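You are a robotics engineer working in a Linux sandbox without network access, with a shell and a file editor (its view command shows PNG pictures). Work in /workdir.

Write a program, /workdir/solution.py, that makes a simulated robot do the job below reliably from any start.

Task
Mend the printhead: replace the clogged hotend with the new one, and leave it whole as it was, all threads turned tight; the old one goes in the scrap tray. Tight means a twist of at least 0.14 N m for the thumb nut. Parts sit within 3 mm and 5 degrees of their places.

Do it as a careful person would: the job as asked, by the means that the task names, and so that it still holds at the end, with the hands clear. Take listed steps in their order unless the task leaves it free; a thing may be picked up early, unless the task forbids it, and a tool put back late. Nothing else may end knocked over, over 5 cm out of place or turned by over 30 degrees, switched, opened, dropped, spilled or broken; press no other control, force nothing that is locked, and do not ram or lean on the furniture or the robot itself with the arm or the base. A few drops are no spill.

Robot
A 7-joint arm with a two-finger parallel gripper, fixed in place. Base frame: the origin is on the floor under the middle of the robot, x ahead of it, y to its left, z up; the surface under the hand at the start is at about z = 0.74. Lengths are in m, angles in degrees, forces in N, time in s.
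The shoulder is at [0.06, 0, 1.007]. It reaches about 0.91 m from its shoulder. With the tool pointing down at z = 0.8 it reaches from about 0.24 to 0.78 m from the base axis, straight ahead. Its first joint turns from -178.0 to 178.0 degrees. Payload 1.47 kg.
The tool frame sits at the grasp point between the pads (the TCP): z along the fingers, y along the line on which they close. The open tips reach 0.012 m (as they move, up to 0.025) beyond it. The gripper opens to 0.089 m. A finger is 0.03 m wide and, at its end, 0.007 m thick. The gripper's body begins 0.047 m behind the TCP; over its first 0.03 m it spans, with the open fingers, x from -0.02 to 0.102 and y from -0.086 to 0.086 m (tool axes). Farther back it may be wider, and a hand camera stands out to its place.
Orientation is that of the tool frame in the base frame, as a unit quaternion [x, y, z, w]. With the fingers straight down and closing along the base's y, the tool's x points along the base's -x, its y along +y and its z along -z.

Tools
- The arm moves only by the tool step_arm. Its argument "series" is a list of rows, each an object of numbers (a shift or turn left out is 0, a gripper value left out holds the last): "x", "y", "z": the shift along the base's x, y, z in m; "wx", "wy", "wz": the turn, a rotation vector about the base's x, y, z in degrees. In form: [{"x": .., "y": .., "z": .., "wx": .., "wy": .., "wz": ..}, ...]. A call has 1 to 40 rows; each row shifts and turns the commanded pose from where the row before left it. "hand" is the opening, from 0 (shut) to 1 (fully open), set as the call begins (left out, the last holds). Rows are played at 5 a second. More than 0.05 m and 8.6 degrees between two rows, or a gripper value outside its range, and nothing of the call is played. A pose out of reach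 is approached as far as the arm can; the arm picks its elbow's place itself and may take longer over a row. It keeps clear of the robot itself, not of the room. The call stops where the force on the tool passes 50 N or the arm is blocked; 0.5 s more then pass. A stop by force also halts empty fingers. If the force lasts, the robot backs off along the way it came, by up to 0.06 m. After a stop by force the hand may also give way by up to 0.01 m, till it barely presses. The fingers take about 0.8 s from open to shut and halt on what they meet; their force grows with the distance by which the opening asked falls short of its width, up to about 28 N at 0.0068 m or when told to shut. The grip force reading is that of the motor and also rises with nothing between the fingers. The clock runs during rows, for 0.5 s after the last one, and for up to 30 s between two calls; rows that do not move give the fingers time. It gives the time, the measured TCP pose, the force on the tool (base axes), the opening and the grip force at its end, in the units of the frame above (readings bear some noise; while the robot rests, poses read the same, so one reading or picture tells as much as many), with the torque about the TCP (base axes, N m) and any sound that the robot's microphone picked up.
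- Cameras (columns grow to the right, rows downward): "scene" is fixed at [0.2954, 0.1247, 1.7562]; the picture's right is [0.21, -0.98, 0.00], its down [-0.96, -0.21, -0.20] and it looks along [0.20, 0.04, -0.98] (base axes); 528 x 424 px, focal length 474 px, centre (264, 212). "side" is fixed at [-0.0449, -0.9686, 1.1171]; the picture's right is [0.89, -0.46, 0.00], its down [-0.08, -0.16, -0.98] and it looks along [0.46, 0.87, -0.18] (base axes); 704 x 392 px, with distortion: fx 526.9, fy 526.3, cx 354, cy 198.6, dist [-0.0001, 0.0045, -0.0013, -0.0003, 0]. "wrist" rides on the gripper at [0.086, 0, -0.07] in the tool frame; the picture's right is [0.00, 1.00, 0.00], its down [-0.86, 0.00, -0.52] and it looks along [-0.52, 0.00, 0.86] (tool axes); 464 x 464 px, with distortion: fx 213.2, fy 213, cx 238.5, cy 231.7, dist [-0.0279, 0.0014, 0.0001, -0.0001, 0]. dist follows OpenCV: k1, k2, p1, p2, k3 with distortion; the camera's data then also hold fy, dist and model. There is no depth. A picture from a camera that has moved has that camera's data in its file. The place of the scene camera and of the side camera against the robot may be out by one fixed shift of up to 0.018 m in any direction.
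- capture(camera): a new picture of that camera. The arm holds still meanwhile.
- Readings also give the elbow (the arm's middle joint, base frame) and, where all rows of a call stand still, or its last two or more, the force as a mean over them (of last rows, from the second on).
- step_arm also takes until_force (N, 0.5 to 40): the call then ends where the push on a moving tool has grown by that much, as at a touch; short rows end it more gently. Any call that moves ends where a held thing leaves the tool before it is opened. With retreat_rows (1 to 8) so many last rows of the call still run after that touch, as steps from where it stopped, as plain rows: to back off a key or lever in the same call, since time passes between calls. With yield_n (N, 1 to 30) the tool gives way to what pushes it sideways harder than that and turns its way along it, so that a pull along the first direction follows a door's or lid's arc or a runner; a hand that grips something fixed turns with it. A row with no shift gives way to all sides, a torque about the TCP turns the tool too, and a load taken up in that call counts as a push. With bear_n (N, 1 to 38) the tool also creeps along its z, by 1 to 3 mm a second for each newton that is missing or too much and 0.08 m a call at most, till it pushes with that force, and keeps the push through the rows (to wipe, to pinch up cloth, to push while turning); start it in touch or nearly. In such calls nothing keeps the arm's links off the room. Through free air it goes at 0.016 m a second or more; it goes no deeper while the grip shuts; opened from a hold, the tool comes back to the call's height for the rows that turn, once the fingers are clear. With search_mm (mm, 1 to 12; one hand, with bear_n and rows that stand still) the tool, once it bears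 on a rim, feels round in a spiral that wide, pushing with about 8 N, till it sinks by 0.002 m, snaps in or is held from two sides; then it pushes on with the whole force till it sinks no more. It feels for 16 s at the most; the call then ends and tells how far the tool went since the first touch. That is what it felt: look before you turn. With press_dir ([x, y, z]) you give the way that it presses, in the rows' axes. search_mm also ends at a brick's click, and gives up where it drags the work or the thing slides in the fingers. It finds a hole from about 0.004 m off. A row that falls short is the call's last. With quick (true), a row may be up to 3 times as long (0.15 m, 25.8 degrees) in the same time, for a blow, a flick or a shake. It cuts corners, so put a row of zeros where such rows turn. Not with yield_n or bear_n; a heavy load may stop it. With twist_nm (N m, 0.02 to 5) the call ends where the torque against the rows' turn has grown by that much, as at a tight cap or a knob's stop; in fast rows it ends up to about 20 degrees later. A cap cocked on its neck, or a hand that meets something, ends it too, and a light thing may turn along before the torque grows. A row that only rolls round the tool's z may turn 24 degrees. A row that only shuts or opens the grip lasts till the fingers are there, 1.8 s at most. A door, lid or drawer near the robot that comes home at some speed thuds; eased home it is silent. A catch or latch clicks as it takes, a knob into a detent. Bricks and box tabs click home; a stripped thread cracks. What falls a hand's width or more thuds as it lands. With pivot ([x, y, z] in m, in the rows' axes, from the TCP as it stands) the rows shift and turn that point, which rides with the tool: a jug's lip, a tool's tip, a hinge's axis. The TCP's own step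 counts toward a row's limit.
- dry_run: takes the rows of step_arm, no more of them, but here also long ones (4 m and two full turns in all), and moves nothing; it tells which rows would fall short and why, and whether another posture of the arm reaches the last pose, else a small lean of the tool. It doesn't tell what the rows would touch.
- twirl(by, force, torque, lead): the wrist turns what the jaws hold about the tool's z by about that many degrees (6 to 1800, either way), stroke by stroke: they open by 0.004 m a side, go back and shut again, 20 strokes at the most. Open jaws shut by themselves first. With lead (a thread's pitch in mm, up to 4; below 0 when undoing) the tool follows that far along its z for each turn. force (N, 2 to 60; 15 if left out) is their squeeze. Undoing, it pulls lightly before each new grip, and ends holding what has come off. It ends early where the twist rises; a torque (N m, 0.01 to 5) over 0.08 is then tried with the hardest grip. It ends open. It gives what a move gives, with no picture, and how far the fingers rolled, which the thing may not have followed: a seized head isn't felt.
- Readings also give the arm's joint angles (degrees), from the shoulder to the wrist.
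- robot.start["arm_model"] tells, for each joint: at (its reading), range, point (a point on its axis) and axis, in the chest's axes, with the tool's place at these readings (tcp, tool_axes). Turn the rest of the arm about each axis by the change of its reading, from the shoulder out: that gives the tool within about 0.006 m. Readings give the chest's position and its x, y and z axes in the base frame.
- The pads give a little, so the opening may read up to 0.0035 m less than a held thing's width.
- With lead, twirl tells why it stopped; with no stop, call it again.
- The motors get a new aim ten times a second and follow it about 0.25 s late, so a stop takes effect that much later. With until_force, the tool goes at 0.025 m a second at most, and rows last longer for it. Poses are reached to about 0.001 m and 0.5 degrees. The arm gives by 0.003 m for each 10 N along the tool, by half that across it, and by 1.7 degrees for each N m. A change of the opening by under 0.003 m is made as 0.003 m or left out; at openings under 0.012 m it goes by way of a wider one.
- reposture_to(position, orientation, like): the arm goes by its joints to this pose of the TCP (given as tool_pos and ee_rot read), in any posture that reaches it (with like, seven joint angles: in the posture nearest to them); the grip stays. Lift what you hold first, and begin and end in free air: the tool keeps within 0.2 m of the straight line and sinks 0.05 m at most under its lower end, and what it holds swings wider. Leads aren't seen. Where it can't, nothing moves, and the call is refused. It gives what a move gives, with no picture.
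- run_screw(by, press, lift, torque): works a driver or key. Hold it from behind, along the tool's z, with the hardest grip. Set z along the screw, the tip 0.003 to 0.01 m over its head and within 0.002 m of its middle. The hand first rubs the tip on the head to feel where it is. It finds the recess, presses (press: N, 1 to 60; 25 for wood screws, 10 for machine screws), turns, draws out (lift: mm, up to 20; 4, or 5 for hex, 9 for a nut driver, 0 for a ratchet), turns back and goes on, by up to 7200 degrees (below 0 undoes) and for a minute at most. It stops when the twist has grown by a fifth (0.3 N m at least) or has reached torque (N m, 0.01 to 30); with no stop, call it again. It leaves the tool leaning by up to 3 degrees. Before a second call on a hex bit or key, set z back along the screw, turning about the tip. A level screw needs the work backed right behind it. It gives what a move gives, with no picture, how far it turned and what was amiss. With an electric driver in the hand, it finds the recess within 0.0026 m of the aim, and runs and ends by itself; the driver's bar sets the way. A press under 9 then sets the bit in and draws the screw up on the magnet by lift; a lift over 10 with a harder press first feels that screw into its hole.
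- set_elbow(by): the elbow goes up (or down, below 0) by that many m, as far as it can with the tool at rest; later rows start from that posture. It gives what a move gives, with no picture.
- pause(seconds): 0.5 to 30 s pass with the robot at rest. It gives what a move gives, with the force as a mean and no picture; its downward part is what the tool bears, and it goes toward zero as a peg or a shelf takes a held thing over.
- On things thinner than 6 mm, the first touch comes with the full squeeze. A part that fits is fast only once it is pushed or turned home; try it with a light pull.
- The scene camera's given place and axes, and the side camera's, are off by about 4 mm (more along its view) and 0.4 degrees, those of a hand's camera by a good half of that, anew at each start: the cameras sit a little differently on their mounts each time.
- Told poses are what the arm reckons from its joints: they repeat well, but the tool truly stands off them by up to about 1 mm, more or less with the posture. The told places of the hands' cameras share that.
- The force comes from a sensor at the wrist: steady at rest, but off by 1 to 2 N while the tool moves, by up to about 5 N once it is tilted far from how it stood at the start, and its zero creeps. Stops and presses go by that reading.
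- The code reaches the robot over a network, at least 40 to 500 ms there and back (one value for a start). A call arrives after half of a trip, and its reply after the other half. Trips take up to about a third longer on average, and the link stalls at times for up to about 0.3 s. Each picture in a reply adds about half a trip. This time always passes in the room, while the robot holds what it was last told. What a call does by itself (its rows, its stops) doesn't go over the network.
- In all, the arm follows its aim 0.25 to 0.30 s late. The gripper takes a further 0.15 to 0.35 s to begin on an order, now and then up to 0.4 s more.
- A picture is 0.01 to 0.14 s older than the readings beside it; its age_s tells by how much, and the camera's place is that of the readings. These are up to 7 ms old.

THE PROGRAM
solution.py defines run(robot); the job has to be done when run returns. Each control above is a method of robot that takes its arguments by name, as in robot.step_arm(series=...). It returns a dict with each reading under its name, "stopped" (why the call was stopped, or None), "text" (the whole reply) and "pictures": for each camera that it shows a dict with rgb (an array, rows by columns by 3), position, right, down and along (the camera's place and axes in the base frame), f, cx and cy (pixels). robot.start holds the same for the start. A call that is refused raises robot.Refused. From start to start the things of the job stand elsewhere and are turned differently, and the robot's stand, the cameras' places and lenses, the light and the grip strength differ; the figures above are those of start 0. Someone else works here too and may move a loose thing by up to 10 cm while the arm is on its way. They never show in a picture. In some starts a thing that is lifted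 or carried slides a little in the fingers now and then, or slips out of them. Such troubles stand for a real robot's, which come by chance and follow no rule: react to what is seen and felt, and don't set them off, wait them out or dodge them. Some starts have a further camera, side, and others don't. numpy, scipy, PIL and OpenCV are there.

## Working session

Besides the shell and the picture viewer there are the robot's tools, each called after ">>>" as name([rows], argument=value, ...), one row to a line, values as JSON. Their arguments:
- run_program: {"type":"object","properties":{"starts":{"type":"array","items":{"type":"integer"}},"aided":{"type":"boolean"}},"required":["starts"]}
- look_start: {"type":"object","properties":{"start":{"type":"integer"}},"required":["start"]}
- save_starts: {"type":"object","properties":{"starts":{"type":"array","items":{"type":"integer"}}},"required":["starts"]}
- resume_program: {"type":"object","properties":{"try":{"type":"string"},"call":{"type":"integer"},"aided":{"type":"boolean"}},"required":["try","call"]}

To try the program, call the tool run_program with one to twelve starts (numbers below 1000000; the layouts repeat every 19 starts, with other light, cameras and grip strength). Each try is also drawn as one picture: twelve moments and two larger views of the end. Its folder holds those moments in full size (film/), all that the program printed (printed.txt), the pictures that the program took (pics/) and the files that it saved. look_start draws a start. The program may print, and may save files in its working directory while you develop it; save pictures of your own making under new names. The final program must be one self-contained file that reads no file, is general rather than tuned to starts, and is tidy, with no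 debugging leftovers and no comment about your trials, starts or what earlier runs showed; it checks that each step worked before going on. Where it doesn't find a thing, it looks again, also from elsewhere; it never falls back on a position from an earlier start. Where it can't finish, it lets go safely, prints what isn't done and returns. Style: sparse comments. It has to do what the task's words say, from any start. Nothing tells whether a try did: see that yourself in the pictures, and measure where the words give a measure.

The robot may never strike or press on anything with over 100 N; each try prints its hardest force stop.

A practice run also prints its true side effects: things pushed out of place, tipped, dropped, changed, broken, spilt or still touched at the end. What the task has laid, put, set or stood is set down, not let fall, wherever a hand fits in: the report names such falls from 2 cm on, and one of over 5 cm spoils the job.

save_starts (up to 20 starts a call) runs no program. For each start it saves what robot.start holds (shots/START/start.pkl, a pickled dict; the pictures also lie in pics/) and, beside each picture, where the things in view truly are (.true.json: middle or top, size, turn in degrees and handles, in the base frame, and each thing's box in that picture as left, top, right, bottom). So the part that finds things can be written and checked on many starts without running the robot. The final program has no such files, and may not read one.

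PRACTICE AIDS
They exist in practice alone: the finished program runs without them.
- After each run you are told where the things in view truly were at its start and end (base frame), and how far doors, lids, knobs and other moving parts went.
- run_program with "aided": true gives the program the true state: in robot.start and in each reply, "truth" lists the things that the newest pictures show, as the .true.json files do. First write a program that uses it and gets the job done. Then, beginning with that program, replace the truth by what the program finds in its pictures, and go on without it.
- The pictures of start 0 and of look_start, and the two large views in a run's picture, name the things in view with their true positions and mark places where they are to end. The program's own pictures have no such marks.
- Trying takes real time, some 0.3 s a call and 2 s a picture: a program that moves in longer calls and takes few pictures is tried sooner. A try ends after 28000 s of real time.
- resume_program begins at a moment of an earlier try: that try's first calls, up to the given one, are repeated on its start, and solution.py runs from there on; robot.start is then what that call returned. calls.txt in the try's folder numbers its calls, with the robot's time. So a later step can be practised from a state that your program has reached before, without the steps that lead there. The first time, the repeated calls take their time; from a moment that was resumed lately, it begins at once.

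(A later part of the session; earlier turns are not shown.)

View /workdir/pics/v.png

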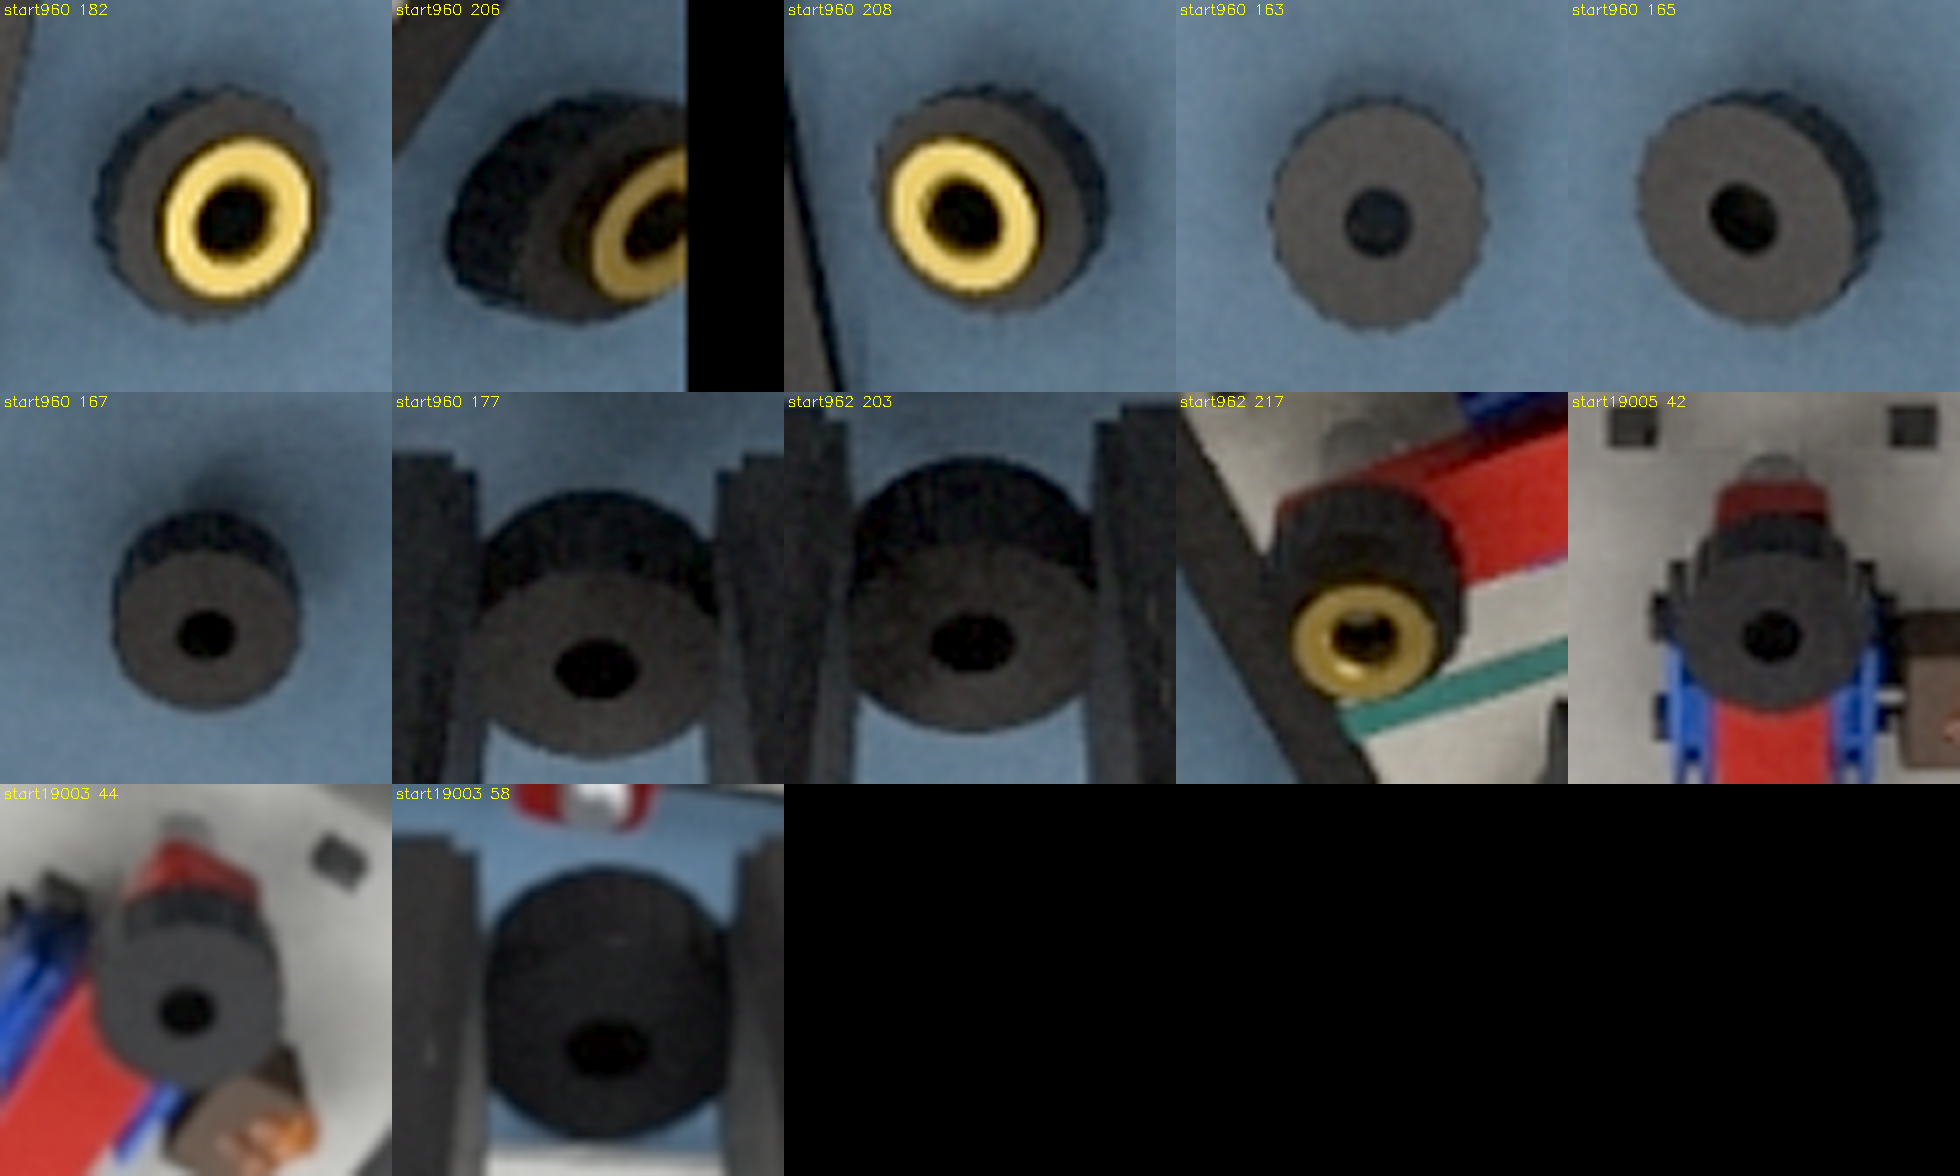

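```bash
cd /workdir; ls dev; wc -l dev/*.py; cat dev/p1_vision.py
```

```text
__pycache__
build.py
ed.py
geo1.py
geo2.py
lg.sh
lib.py
mont.py
p1_vision.py
p2_arm.py
p3_job.py
see.py
shim.py
slides.py
t.py
tools.py
vis0.py
    8 dev/build.py
    6 dev/ed.py
   16 dev/geo1.py
   59 dev/geo2.py
   44 dev/lib.py
   19 dev/mont.py
  495 dev/p1_vision.py
  118 dev/p2_arm.py
  534 dev/p3_job.py
    8 dev/see.py
   26 dev/shim.py
   17 dev/slides.py
   22 dev/t.py
   76 dev/tools.py
   20 dev/vis0.py
 1468 total
"""Mend the printhead: take off cover, nut and bar, swap the hotend, and put it all back."""
import itertools

import cv2
import numpy as np
from scipy.spatial.transform import Rotation

MM = 0.001
X, Y, Z = np.eye(3)


class Trouble(Exception):
    """The job cannot go on."""


class Mishap(Trouble):
    """A step failed in a way that a fresh look and another try may mend."""


# ---------------------------------------------------------------- geometry

def spin(axis, degrees):
    T = np.eye(4)
    T[:3, :3] = cv2.Rodrigues(np.radians(degrees) * np.asarray(axis, float))[0]
    return T


def pose(p=(0, 0, 0), yaw=0.0):
    T = spin(Z, yaw)
    T[:3, 3] = p
    return T


DOWN = spin(Y, 180)


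def raised(T, by):
    return pose((0, 0, by)) @ T


def nudged(T, step):
    """T shifted by step[:3] and turned about its own origin by step[3:] (radians), in outer axes."""
    N = T.copy()
    N[:3, :3] = cv2.Rodrigues(np.asarray(step[3:6], float))[0] @ T[:3, :3]
    N[:3, 3] += step[:3]
    return N


def inverse(T):
    return np.linalg.inv(T)


def carry(T, points):
    return np.asarray(points, float) @ T[:3, :3].T + T[:3, 3]


def yaw_of(T):
    return np.degrees(np.arctan2(T[1, 0], T[0, 0]))


def tilt_of(T):
    return np.degrees(np.arccos(np.clip(T[2, 2], -1, 1)))


def wrap(degrees):
    return (degrees + 180) % 360 - 180


def turn_between(A, B):
    return np.degrees(Rotation.from_matrix(B[:3, :3] @ A[:3, :3].T).as_rotvec())


def angle(A, B):
    return np.linalg.norm(turn_between(A, B))


def gap(A, B):
    return np.linalg.norm(A[:3, 3] - B[:3, 3])


def rectangle(x0, x1, y0, y1):
    return np.array([[x0, y0], [x1, y0], [x1, y1], [x0, y1]], float)


def circle(x, y, r, n=16):
    a = np.arange(n) * 2 * np.pi / n
    return np.stack([x + r * np.cos(a), y + r * np.sin(a)], 1)


def clearance(moving, fixed):
    """A lower bound of the distance between two lists of (model, pose), by separating axes."""
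    def solids(things):
        return (np.concatenate([carry(T, m.boxes.mean(1)) for m, T in things]),
                np.concatenate([np.tile(T[:3, :3].T, (len(m.boxes), 1, 1)) for m, T in things]),
                np.concatenate([m.boxes[:, 1] - m.boxes[:, 0] for m, _ in things]) / 2)

    a, b = solids(moving), solids(fixed)
    i, j = np.indices((len(a[0]), len(b[0]))).reshape(2, -1)
    crossed = np.cross(a[1][i][:, :, None], b[1][j][:, None]).reshape(-1, 9, 3)
    axes = np.concatenate([a[1][i], b[1][j], crossed], 1)
    size = np.linalg.norm(axes, axis=2)
    apart = np.abs(axes @ (a[0][i] - b[0][j])[:, :, None])
    for (_, frames, halves), k in ((a, i), (b, j)):
        apart -= np.abs(axes @ frames[k].transpose(0, 2, 1)) @ halves[k][:, :, None]
    return np.where(size > 0.01, apart[..., 0] / np.maximum(size, 0.01), -1).max(1).min()


# ---------------------------------------------------------------- models (mm)

class Model:
    """Boxes that a thing fills, and points on its edges with the tone seen inside each.

    `blob` is what a search looks for first: a tone, the place of a patch of it and the patch's size."""

    def __init__(self, *boxes, blob=None):
        self.boxes = MM * np.array(boxes, float).reshape(-1, 3, 2).transpose(0, 2, 1)
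        self.blob = blob
        self.point, self.along, self.out, self.face_a, self.face_b = (np.zeros((0, 3)) for _ in range(5))
        self.tone = np.zeros(0, 'U6')
        self.crease, self.fine = np.zeros(0, bool), np.zeros(0, bool)

    def edge(self, a, b, out, face_a, face_b, tone, crease=False, fine=False, inset=1.0, step=2.0):
        a, b = np.asarray(a, float), np.asarray(b, float)
        length = np.linalg.norm(b - a)
        along = (b - a) / length
        n = max(1, int(round((length - 2 * inset) / step)))
        s = inset + (np.arange(n) + 0.5) * (length - 2 * inset) / n
        self.point = np.concatenate([self.point, MM * (a + s[:, None] * along)])
        each = dict(along=along, out=out, face_a=face_a, face_b=face_b, tone=tone, crease=crease, fine=fine)
        for name, value in each.items():
            setattr(self, name, np.concatenate([getattr(self, name), [value] * n]))

    @staticmethod
    def sides(outline):
        for a, b in zip(outline, np.roll(outline, -1, 0)):
            yield a, b, np.array([b[1] - a[1], a[0] - b[0], 0]) / np.linalg.norm(b - a)

    def mark(self, outline, z, tone, **options):
        for a, b, out in self.sides(outline):
            self.edge([*a, z], [*b, z], out, Z, Z, tone, **options)

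    def prism(self, outline, z0, z1, tone, **options):
        sides = list(self.sides(outline))
        for (a, b, out), (_, _, following) in zip(sides, sides[1:] + sides[:1]):
            self.edge([*a, z1], [*b, z1], out + Z, out, Z, tone, **options)
            self.edge([*a, z0], [*b, z0], out - Z, out, -Z, tone, **options)
            if z1 - z0 > 2 * options.get('inset', 1) + 3:
                self.edge([*b, z0], [*b, z1], out + following, out, following, tone, **options)

    def corners(self):
        pick = np.array(list(itertools.product((0, 1), repeat=3)))
        return self.boxes[:, pick, [0, 1, 2]].reshape(-1, 3)

    def lowest(self, T):
        return carry(T, self.corners())[:, 2].min()


def head_model():
    """Origin on the table under the hotend's seat; x to the nozzle, y to the threaded stud."""
    lugs = [(*sorted((i * x0, i * x1)), *sorted((j * y0, j * y1)), 30, 36)
            for x0, x1, y0, y1 in ((13.5, 16.2, 5.6, 10.4), (7.6, 13.3, 11.5, 15.3), (14.3, 20.1, 33.1, 37.1))
            for i in (-1, 1) for j in (-1, 1)]
    m = Model((-124, 76, -62.5, 62.5, 0, 4), (-84, 36, -42, 42, 4, 30), (-96, 48, -30, 30, 4, 30),
              (-90, 42, -36, 36, 4, 30), (-101, -74, -47, 47, 4, 12), (26, 53, -47, 47, 4, 12),
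              (-120, -96, -7, 7, 8, 23), (-91, -49, -13, 29, 30, 40),
              (-4.5, 4.5, 21.5, 30.5, 30, 46), (-3, 3, 23, 29, 46, 62),
              (-4.5, 4.5, -30.5, -21.5, 30, 46), (-3, 3, -29, -23, 46, 58), *lugs,
              blob=('dark', (-70, 8, 40), 10))
    m.prism(rectangle(-124, 76, -62.5, 62.5), 0.8, 4, 'dark', inset=9, step=5)
    body = np.array([[-84, -42], [36, -42], [48, -30], [48, 30], [36, 42], [-84, 42], [-96, 30], [-96, -30]], float)
    for a, b, out in m.sides(body):
        m.edge([*a, 30], [*b, 30], out + Z, out, Z, 'light', inset=2, step=3)
    for x, out in ((-39.8, -X), (-34, X)):
        m.edge([x, -39, 30.8], [x, 39, 30.8], out, Z, Z, 'teal')
    m.mark(circle(-69.9, 8, 17.3, 32), 40, 'dark', inset=0, step=4)
    m.mark(circle(-69.9, 8, 5.2, 12), 41.6, 'light', inset=0, step=4)
    return m


def cover_model():
    m = Model((-23, 23, -40, 40, -21.7, 21.7), blob=('grey', (0, 0, 10), 22))
    m.prism(rectangle(-22.8, 22.8, -39.8, 39.8), -21.7, 21.6, 'any', step=3)
    for s in (-1, 1):
        m.edge([15.8 * s, -20, 22.4], [15.8 * s, 20, 22.4], s * X, Z, Z, 'dark', step=1.5)
        for x in 6.65 * np.arange(-1.5, 2) + 1.3 * s:
            for z, cap in ((23.2, Z), (22.4, -Z)):
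                m.edge([x, -20, z], [x, 20, z], s * X + cap, s * X, cap, 'light', fine=True, step=4)
        for x in 6.65 * np.arange(-2, 3):
            m.edge([x - 1, 21.8 * s, 22.4], [x + 1, 21.8 * s, 22.4], s * Y, Z, Z, 'dark', inset=0, step=0.5)
    for a, b, out in m.sides(rectangle(-23.1, 23.1, -40.1, 40.1)):
        for z, way in ((13.5, -Z), (17.5, Z)):
            m.edge([*a, z], [*b, z], way, out, out, 'teal', fine=True, inset=3, step=5)
    return m


def nut_model():
    m = Model((-10, 10, -7, 7, -7, 7), (-7, 7, -10, 10, -7, 7), blob=('dark', (0, 0, 0), 7))
    m.prism(circle(0, 0, 10, 24), -7, 7, 'dark', inset=0, step=1.5)
    return m


def bar_model():
    m = Model((-7, 7, -34, 34, -4, 4), blob=('red', (0, 0, 2), 15))
    m.prism(rectangle(-7, 7, -34, 34), -4, 4, 'red', crease=True, inset=3, step=1.5)
    for y in (-26, 26):
        m.mark(circle(0, y, 3.4, 12), 4, 'dark', fine=True, inset=0)
    return m


def hotend_model():
    """Origin in the middle of the heatsink; x to the nozzle."""
    m = Model((-13, 13, -11, 11, -8, 8), (17, 29, -9, 9, -8, 6.5), (29, 35.4, -3, 3, -3, 3),
              blob=('blue', (0, 0, 0), 9))
    m.prism(rectangle(-12.9, 12.9, -10.8, 10.8), -7.8, 8.2, 'blue', step=1.5)
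    m.mark(rectangle(17.1, 28.7, -8.8, 8.8), 6.5, 'any', step=1.0)
    return m


def tray_model():
    m = Model((-65, 65, -50, 50, 0, 4), (-65, -59, -50, 50, 4, 22), (59, 65, -50, 50, 4, 22),
              (-65, 65, -50, -44, 4, 22), (-65, 65, 44, 50, 4, 22), blob=('red', (0, 0, 12), 35))
    m.prism(rectangle(-65, 65, -50, 50), 1, 22, 'red', inset=10, step=4)
    return m


def tip_reach(width):
    """How far the fingertips stand beyond the TCP at this opening."""
    return MM * np.interp(width / MM, [0, 20, 30, 46, 60, 70, 89], [24.5, 25.3, 25, 23.5, 21, 18.8, 12.3])


def hand_model(width, whole=True):
    """The hand in the tool frame; if not whole, only what its own camera sees of it."""
    half, tip = width / 2 / MM, tip_reach(width) / MM
    links = ((15, 0, 7, 53, 0), (11, 0, 13, 45, 11), (19, 0, 17, 55, 40), (19, 0, 31, 70, 48), (14, 0, 46, 80, 59))
    fingers = [(-x, x, *sorted((s * (half + y0), s * (half + y1))), tip - back, tip - front)
               for x, y0, y1, back, front in links for s in (-1, 1)]
    body = [(-25, 102, -86, 86, -77, -47), (-50, 112, -90, 90, -260, -77)] if whole else [(-40, 34, -70, 70, -200, -47)]
    return Model(*fingers, *body)


HEAD, COVER, NUT, BAR, HOTEND, TRAY = head_model(), cover_model(), nut_model(), bar_model(), hotend_model(), tray_model()
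TABLE = Model((-2000, 2000, -2000, 2000, -100, 0))


# ---------------------------------------------------------------- pictures

class Picture:
    """A camera picture; `hand` lists the (model, pose) of the fingers that hide part of it."""

    def __init__(self, data, hand=(), mount=np.eye(4)):
        self.rgb = cv2.GaussianBlur(data['rgb'].astype(np.float32), (0, 0), 0.6)
        self.told = np.eye(4)
        self.told[:3] = np.column_stack([data['right'], data['down'], data['along'], data['position']])
        self.camera = self.told @ mount
        self.lens = np.array([[data['f'], 0, data['cx'] - 0.5], [0, data.get('fy', data['f']), data['cy'] - 0.5], [0, 0, 1]])
        self.dist = np.array(data.get('dist', np.zeros(5)), float)
        self.hand = hand
        r, g, b = (np.log(self.rgb[..., i] + 12) for i in range(3))
        light = np.log(self.rgb.mean(2) + 12)
        self.tones = dict(light=light, dark=-light, grey=-np.abs(r - b), red=r - g, blue=1.6 * (b - g), teal=g - r)
        h, w = light.shape
        coarse = np.stack(np.meshgrid(np.arange(2, w, 4), np.arange(2, h, 4)), -1)
        free = ~self.hidden(self.camera[:3, 3] + self.rays(coarse), hand, 2 * MM)
        self.free = cv2.resize(free.reshape(coarse.shape[:2]).astype(np.float32), (w, h))

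    def project(self, points, camera=None):
        p = carry(inverse(self.camera if camera is None else camera), points)
        depth = np.maximum(p[..., 2], 1e-3)
        x, y = p[..., 0] / depth, p[..., 1] / depth
        r2 = np.minimum(x * x + y * y, 4)
        k1, k2, p1, p2, k3 = self.dist
        radial = 1 + r2 * (k1 + r2 * (k2 + r2 * k3))
        u = x * radial + 2 * p1 * x * y + p2 * (r2 + 2 * x * x)
        v = y * radial + p1 * (r2 + 2 * y * y) + 2 * p2 * x * y
        return np.clip(np.stack([u, v], -1) * self.lens.diagonal()[:2] + self.lens[:2, 2], -5000, 5000)

    def rays(self, pixels):
        flat = cv2.undistortPoints(np.asarray(pixels, float).reshape(-1, 1, 2), self.lens, self.dist).reshape(-1, 2)
        return np.column_stack([flat, np.ones(len(flat))]) @ self.camera[:3, :3].T

    def inside(self, pixels, margin=0):
        h, w = self.free.shape
        return np.all((pixels >= margin) & (pixels <= np.array([w, h]) - 1 - margin), -1)

    def shows(self, pixels):
        return self.inside(pixels, 1) & (sample(self.free, pixels) > 0.9)

    def hidden(self, points, things, grow):
        """Which points lie behind a box of the things, the boxes grown by that much."""
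        hit = np.zeros(len(points), bool)
        for model, T in things:
            back = inverse(T)
            start = carry(back, points)
            ray = carry(back, self.camera[:3, 3]) - start
            ray[np.abs(ray) < 1e-9] = 1e-9
            for low, high in model.boxes:
                a, b = (low - grow - start) / ray, (high + grow - start) / ray
                near, far = np.minimum(a, b).max(1), np.maximum(a, b).min(1)
                hit |= (near < far) & (far > 0) & (near < 1)
        return hit

    def from_above(self, points, others=()):
        """The pixels of a grid of points, and which of them are in sight."""
        pixels = self.project(points)
        seen = self.shows(pixels)
        seen[seen] = ~self.hidden(points[seen], others, 2 * MM)
        return pixels, seen

    def colour(self, points):
        return np.median(sample(self.rgb, self.project(points)[None])[0], 0) + 12


def sample(image, pixels):
    pixels = pixels.astype(np.float32)
    return cv2.remap(image, pixels[..., 0], pixels[..., 1], cv2.INTER_LINEAR, borderMode=cv2.BORDER_REPLICATE)


def grid(xs, ys, z):
    x, y = np.meshgrid(xs, ys)
    return np.stack([x, y, np.full_like(x, z)], -1)


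# ---------------------------------------------------------------- fitting models to edges

def find_edges(picture, model, T, reach, others=()):
    """For each visible edge point of the model at T: where the picture shows that edge, within reach pixels."""
    points = carry(T, model.point)
    eye = carry(inverse(T), picture.camera[:3, 3]) - model.point
    eye /= np.linalg.norm(eye, axis=1, keepdims=True)
    a, b = (eye * model.face_a).sum(1), (eye * model.face_b).sum(1)
    flat = (model.face_a == model.face_b).all(1)
    outline = (a > 0) != (b > 0)
    crease = (np.minimum(a, b) > 0.25) & model.crease
    use = np.flatnonzero((outline | crease | (flat & (a > 0.25))) & picture.inside(picture.project(points), 4))
    lifted = points[use] + 1.5 * MM * eye[use] @ T[:3, :3].T
    use = use[~(picture.hidden(lifted, [(model, T)], -0.3 * MM)
                | picture.hidden(points[use], picture.hand, 0.8 * MM)
                | picture.hidden(lifted, others, 0.3 * MM))]
    if len(use) == 0:
        return use, np.zeros((0, 2)), np.zeros((0, 2)), np.zeros(0), np.zeros(0)
    at = picture.project(points[use])
    along = picture.project(carry(T, model.point[use] + MM * model.along[use])) - at
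    along /= np.linalg.norm(along, axis=1, keepdims=True) + 1e-9
    normal = along[:, ::-1] * [1, -1]
    out = picture.project(carry(T, model.point[use] + MM * model.out[use])) - at
    normal *= np.sign((normal * out).sum(1))[:, None]

    s = np.arange(-reach - 2, reach + 2.01, 0.5)
    line = at[:, None] + s[None, :, None] * normal[:, None]
    lines = [line + k * along[:, None] for k in (-1.3, 0, 1.3)]
    colour = sum(sample(picture.rgb, q) for q in lines) / 3
    slope = np.linalg.norm(colour[:, 5:-3] - colour[:, 3:-5], axis=2)
    logs = np.log(colour + 12)
    contrast = np.abs(logs[:, 1:-7] - logs[:, 7:-1]).max(2)
    tone = np.where(crease[use], 'any', model.tone[use])
    for name in set(tone) - {'any'}:
        rows = tone == name
        profile = sum(sample(picture.tones[name], q[rows]) for q in lines) / 3
        contrast[rows] = profile[:, 1:-7] - profile[:, 7:-1]
    gate = np.clip((contrast - 0.03) / 0.15, 0, 1)
    s = s[4:-4]
    best = np.argmax(np.sqrt(slope) * gate * np.exp(-0.5 * (s / reach) ** 2), 1)
    rows = np.arange(len(use))
    for _ in range(3):
        best = np.clip(best, 1, len(s) - 2)
        best += np.argmax(slope[rows[:, None], best[:, None] + [-1, 0, 1]], 1) - 1
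    peaked = (best > 0) & (best < len(s) - 1)
    best = np.clip(best, 1, len(s) - 2)
    left, mid, right = (slope[rows, best + k] for k in (-1, 0, 1))
    offset = s[best] + 0.5 * np.clip(0.5 * (right - left) / np.maximum(2 * mid - left - right, 1e-6), -0.5, 0.5)
    return use, at + offset[:, None] * normal, normal, offset, gate[rows, best] * peaked


def fit(pictures, model, state, spread, others=(), reaches=(6, 4, 3, 2, 2)):
    """Edge fit over a vector of unknowns q with the prior widths `spread`.

    state(q) gives the model's pose and the camera's mount (None: as it is).
    Returns q and the share of edge points that the pictures bear out."""
    spread = np.append(np.maximum(spread, 1e-6), 0.3)
    q = np.zeros(len(spread))

    def measure(reach):
        T, mount = state(q)
        for picture in pictures:
            picture.camera = picture.camera if mount is None else picture.told @ mount
        return [find_edges(picture, model, T, reach, others) for picture in pictures]

    def errors(values, found):
        T, mount = state(values)
        return np.concatenate([
            ((p.project(carry(T, model.point[use]), None if mount is None else p.told @ mount) - at) * normal).sum(1)
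            + values[-1] * (model.tone[use] == model.tone[0])
            for p, (use, at, normal, _, _) in zip(pictures, found)])

    for reach in reaches:
        found = measure(reach)
        trust = np.concatenate([f[4] for f in found])
        if trust.sum() < 8:
            return q, 0.0
        error = errors(q, found)
        slopes = np.stack([errors(q + 1e-5 * d, found) - error for d in np.eye(len(q))], 1) / 1e-5
        step = np.zeros(len(q))
        for scale in (reach / 2, reach / 3, reach / 4, reach / 4):
            weighted = slopes.T * trust / (1 + ((error + slopes @ step) / scale) ** 2)
            step = -np.linalg.solve(weighted @ slopes + np.diag(spread ** -2), weighted @ error + q / spread ** 2)
        q = q + step
    support = np.concatenate([f[4] * np.exp(-0.5 * (f[3] / 0.8) ** 2) for f in measure(2)])
    return q, support.sum() / max(len(support), 20)


def fit_pose(pictures, model, T, shift, turn, others=(), axes=np.eye(3), **options):
    """The model's pose near T; shift (mm) and turn (degrees) are the prior widths along the given axes."""
    def state(q):
        return nudged(T, np.concatenate([axes @ q[:3], axes @ q[3:6]])), None

    spread = np.concatenate([MM * np.array(shift, float), np.radians(turn)])
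    q, support = fit(pictures, model, state, spread, others, **options)
    return state(q)[0], support


# ---------------------------------------------------------------- searching pictures

def glance(picture, model, poses, depth):
    """How well the tones just inside and outside the model's bold edges suit each of the poses."""
    pick = np.flatnonzero(~model.fine)
    pick = pick[::max(1, len(pick) // 150)]
    point, out, tone = model.point[pick], model.out[pick], model.tone[pick]
    R, t = poses[:, :3, :3], poses[:, None, :3, 3]
    eye = (picture.camera[:3, 3] - t) @ R - point
    a, b = ((eye * face[pick]).sum(2) > 0 for face in (model.face_a, model.face_b))
    facing = (a != b) | (a & (model.face_a == model.face_b).all(1)[pick])
    inner, outer = (picture.project((point + s * depth * out) @ R.transpose(0, 2, 1) + t) for s in (-1, 1))
    contrast = np.abs(np.log(sample(picture.rgb, inner) + 12) - np.log(sample(picture.rgb, outer) + 12)).max(2) - 0.1
    for name in set(tone) - {'any'}:
        own = tone == name
        contrast[:, own] = sample(picture.tones[name], inner[:, own]) - sample(picture.tones[name], outer[:, own])
    seen = facing & picture.shows(inner) & picture.shows(outer)
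    return (np.clip(contrast / 0.35, -1, 1) * seen).sum(1) / (0.7 * seen.sum(1) + 0.3 * facing.sum(1) + 1)


def blobs(picture, tone, size, z, others, count):
    """Places at height z where a patch of that tone and size stands out most."""
    step = float(np.clip(size / 3, 3 * MM, 8 * MM))
    points = grid(np.arange(-0.2, 0.95, step), np.arange(-0.9, 0.9, step), z)
    pixels, seen = picture.from_above(points, others)
    weight = seen.astype(np.float32)
    image = sample(picture.tones[tone], pixels) * weight
    centre, around = (cv2.GaussianBlur(image, (0, 0), s) / (cv2.GaussianBlur(weight, (0, 0), s) + 1e-4)
                      for s in (size / step, 2 * size / step))
    response = (centre - around) * weight
    peaks = (response == cv2.dilate(response, np.ones((5, 5)))) & (response > 0.03)
    return points[peaks][np.argsort(-response[peaks])[:count]]


def find(picture, model, level, others=(), lying=np.eye(4), count=8):
    """Poses in which the model, lying so on a surface at that level, suits the picture; best first, with scores."""
    tone, anchor, size = model.blob
    rest = raised(lying, level - model.lowest(lying))
    anchor = carry(rest, MM * np.array(anchor))
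    radius = np.linalg.norm(carry(rest, model.point)[:, :2] - anchor[:2], axis=1).max()
    depth = max(2.5 * MM, radius / 35, size * MM / 6)
    yaws = np.linspace(0, 360, int(5 * radius / depth), endpoint=False)
    turns = np.array([pose(yaw=yaw) @ pose(-anchor) @ rest for yaw in yaws])
    spread = np.arange(-2, 3) * depth * (1 if size > 10 else 0.6)
    shifts = np.array([pose((x, y, 0)) for x in spread for y in spread])
    found = []
    for centre in blobs(picture, tone, size * MM, anchor[2], others, count):
        poses = (pose(centre) @ shifts[:, None] @ turns).reshape(-1, 4, 4)
        scores = glance(picture, model, poses, depth)
        if scores.max() > 0.25:
            T, support = fit_pose([picture], model, poses[scores.argmax()], (6, 6, 1), (0, 0, 8), others)
            found.append(((support + glance(picture, model, T[None], depth)[0]) / 2, T))
    return sorted(found, key=lambda f: -f[0])


def find_leaflet(pictures, head, white):
    """The leaning sheet behind the printhead as (model, pose), from the line on which it stands; or None."""
    step = 4 * MM
    points = carry(head, grid(np.arange(-0.6, 0.6, step), np.arange(0.06, 0.6, step), 0))
    paper = np.zeros(points.shape[:2], bool)
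    for picture in pictures:
        pixels, seen = picture.from_above(points, [(HEAD, head), (COVER, head @ pose((0, 0, 0.054)))])
        logs = np.log((sample(picture.rgb, pixels) + 12) / white)
        paper |= seen & (np.ptp(logs, axis=2) < 0.2) & (logs.mean(2) > -0.35)
    _, labels, stats, _ = cv2.connectedComponentsWithStats(paper.astype(np.uint8))
    areas = stats[1:, cv2.CC_STAT_AREA] * step ** 2
    if len(areas) == 0 or areas.max() < 0.01:
        return None
    local = carry(inverse(head), points[labels == 1 + areas.argmax()])[:, :2].astype(np.float32)
    hull = cv2.approxPolyDP(cv2.convexHull(local), 1.5 * step, True)[:, 0].astype(float)
    a, b, _ = max(Model.sides(hull), key=lambda s: np.linalg.norm(s[1] - s[0]) * max(0, -s[2][1]) ** 4)
    length = np.linalg.norm(b - a) / MM
    half = max(length / 2, 420 - length / 2) + 10
    foot = head @ pose((*(a + b) / 2, 0), np.degrees(np.arctan2(*(b - a)[::-1])))
    return Model((-half, half, 0, 330, -40, 0)), foot @ spin(X, 57)
```

```bash
cd /workdir; cat dev/p2_arm.py; cat dev/shim.py; cat dev/build.py
```

```text
# ---------------------------------------------------------------- the arm

FULL_OPENING = 0.089
STILL = [{'x': 0.0}]


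class Arm:
    def __init__(self, robot):
        self.robot = robot
        self.read(robot.start)
        self.mount = np.eye(4)
        self.opening = FULL_OPENING
        model = robot.start['arm_model']
        joints, axis = np.array(model['point']), np.array(model['axis'][6])
        self.shoulder = joints[1] + robot.start['chest position']
        self.span = np.linalg.norm(joints[3] - joints[1]) + np.linalg.norm(joints[5] - joints[3])
        hand = model['tcp'] - joints[5]
        self.hand_length, self.wrist_offset = abs(hand @ axis), np.linalg.norm(np.cross(hand, axis))

    def read(self, reply):
        self.tool = pose(reply['tool_pos'])
        self.tool[:3, :3] = Rotation.from_quat(reply['ee_rot']).as_matrix()
        self.width = reply['grip_width']
        self.force = np.array(reply.get('mean force', reply['force']))
        self.roll = reply['joint angles'][6]
        self.text = reply['text']
        log('      ', reply['t'], np.round(self.tool[:3, 3] * 1e3, 1), f'yaw {yaw_of(self.tool @ DOWN):.1f} lean {tilt_of(self.tool @ DOWN):.1f}', 'F', self.force, 'w', self.width, 'j7', self.roll, reply['stopped'] or '', [l for l in self.text.split('\n') if l.startswith('heard')] or '') #DBG
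        remember(self, reply) #DBG
        return reply['stopped']

    def heading(self, point):
        return np.degrees(np.arctan2(*(point[:2] - self.shoulder[:2])[::-1]))

    def twist(self, T):
        """About the angle of the last joint at this tool pose."""
        return wrap(self.heading(T[:3, 3]) - yaw_of(T @ DOWN) + 180)

    def slack(self, T):
        """How far this tool pose lies within the arm's reach."""
        d = T[:3, 3] - self.hand_length * T[:3, 2] - self.shoulder
        along = d @ T[:3, 2]
        return self.span - np.hypot(np.sqrt(d @ d - along ** 2) - self.wrist_offset, along)

    def reaches(self, T):
        return self.slack(T) > 0.008 and abs(self.twist(T)) < 160 and np.hypot(*T[:2, 3]) > 0.26

    def upright(self, point, twist=0.0):
        return pose(point, self.heading(point) + 180 - twist) @ DOWN

    def line(self, A, B, step, degrees=7.5):
        """Poses from A to B, turning the way round that the last joint allows."""
        start = self.twist(A)
        if abs(start) > 120 and angle(A, self.tool) < 30:
            start = self.roll + wrap(start - self.roll)
        yaw = wrap(self.heading(B[:3, 3]) - self.heading(A[:3, 3])) + start - self.twist(B)
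        if angle(A, B) < 10:
            yaw = 0.0
        rest = turn_between(A, spin(Z, -yaw) @ B)
        n = int(np.ceil(max(gap(A, B) / step, (abs(yaw) + np.linalg.norm(rest)) / degrees, 1e-6)))
        poses = [spin(Z, s * yaw) @ spin(rest, s) @ A for s in np.arange(1, n + 1) / n]
        for k, T in enumerate(poses, 1):
            T[:3, 3] = A[:3, 3] + (B - A)[:3, 3] * k / n
        return poses

    def play(self, rows, **options):
        log('    play', len(rows), options) #DBG
        for first in range(0, len(rows), 40):
            stopped = self.read(self.robot.step_arm(series=rows[first:first + 40], **options))
            if stopped:
                return stopped

    def move(self, *targets, step=0.04, turn=True, rest=0, **options):
        """Along straight lines through the targets; gives the reason if it was stopped."""
        poses = [self.tool]
        for target in targets:
            poses += self.line(poses[-1], target, step)
        rows = [dict(zip(('x', 'y', 'z', 'wx', 'wy', 'wz'), map(float, [*(B - A)[:3, 3], *(turn_between(A, B) * turn)])))
                for A, B in zip(poses, poses[1:])]
        return self.play(rows + STILL * rest, **options)

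    def settle(self, target):
        """Work off what a move left of its error."""
        for _ in range(4):
            turn = angle(self.tool, target) > 0.4
            if gap(self.tool, target) < 0.3 * MM and not turn:
                break
            if self.move(target, step=0.005, turn=turn):
                raise Mishap('the hand met something')

    def feel(self, by, force, step=0.002):
        """A straight move that ends at a touch; tells whether it was stopped."""
        return bool(self.move(pose(by) @ self.tool, step=step, turn=False, until_force=force))

    def set_opening(self, width):
        self.opening = float(np.clip(width, 0, FULL_OPENING))
        self.play(STILL * 3, hand=self.opening / FULL_OPENING)

    def unfold(self):
        """Into a posture with the elbow up and the last joint in the middle of its range."""
        heading = float(np.clip(self.heading(self.tool[:3, 3]), -40, 40))
        point = carry(pose(self.shoulder, heading), (0.33, 0, 0))
        point[2] = self.tool[2, 3]
        home = Rotation.from_matrix(self.upright(point)[:3, :3]).as_quat()
        try:
            self.read(self.robot.reposture_to(position=point.tolist(), orientation=home.tolist(),
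                                              like=[heading, -10, 0, 120, 0, 70, 0]))
        except self.robot.Refused:
            self.move(self.upright(point))

    def picture(self, camera='wrist'):
        reply = self.robot.capture(camera=camera)
        data = reply['pictures'][camera]
        remember(self, reply, camera) #DBG
        if camera != 'wrist':
            return Picture(data)
        return Picture(data, [(hand_model(self.width, whole=False), self.tool)], self.mount)


import pickle as _pickle
_LOG = dict(calls=0, truth=[], events=[])
_F = open('log.txt', 'w')
_print = print
def log(*a): _print(*a, file=_F, flush=True)
def print(*a): _print(*a); log('PRINT', *a)
def remember(arm, reply, camera=None):
    if 'arm_model' not in reply: _LOG['calls'] += 1
    if 'truth' in reply: _LOG['truth'] = reply['truth']
    if camera:
        log('    picture', camera, _LOG['calls'])
        _LOG['events'].append(dict(call=_LOG['calls'], tool=arm.tool, width=arm.width, mount=arm.mount, truth=_LOG['truth']))
        _pickle.dump(_LOG['events'], open('events.pkl', 'wb'))
def true_pose(part):
    name = {'cover': 'head cover'}.get(part.name, part.name)
    for t in _LOG['truth']:
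        if t['name'] == name and 'centre' in t: return t
def true_hold(job):
    part = job.holding; t = true_pose(part)
    _LOG['events'][-1].update(part=part.name, held=job.held)
    _pickle.dump(_LOG['events'], open('events.pkl', 'wb'))
    if t:
        c = carry(job.arm.tool @ job.held, (0.0112, 0, 0) if part.model is HOTEND else (0, 0, 0))
        log('    TRUE hold', np.round((t['centre'] - c) @ job.arm.tool[:3, :3] * 1e3, 1), 'tilt', t['tilt'], 'dyaw', round(wrap(t['yaw'] - yaw_of(job.arm.tool @ job.held))))
import sys,re
src=''.join(open(f'/workdir/dev/{n}.py').read() for n in ('p1_vision','p2_arm','p3_job'))
if len(sys.argv)>1 and sys.argv[1]=='final':
    src=''.join(l for l in src.splitlines(True) if '#DBG' not in l)
else:
    src+=open('/workdir/dev/shim.py').read()
open('/workdir/solution.py','w').write(src)
compile(src,'s','exec')
```

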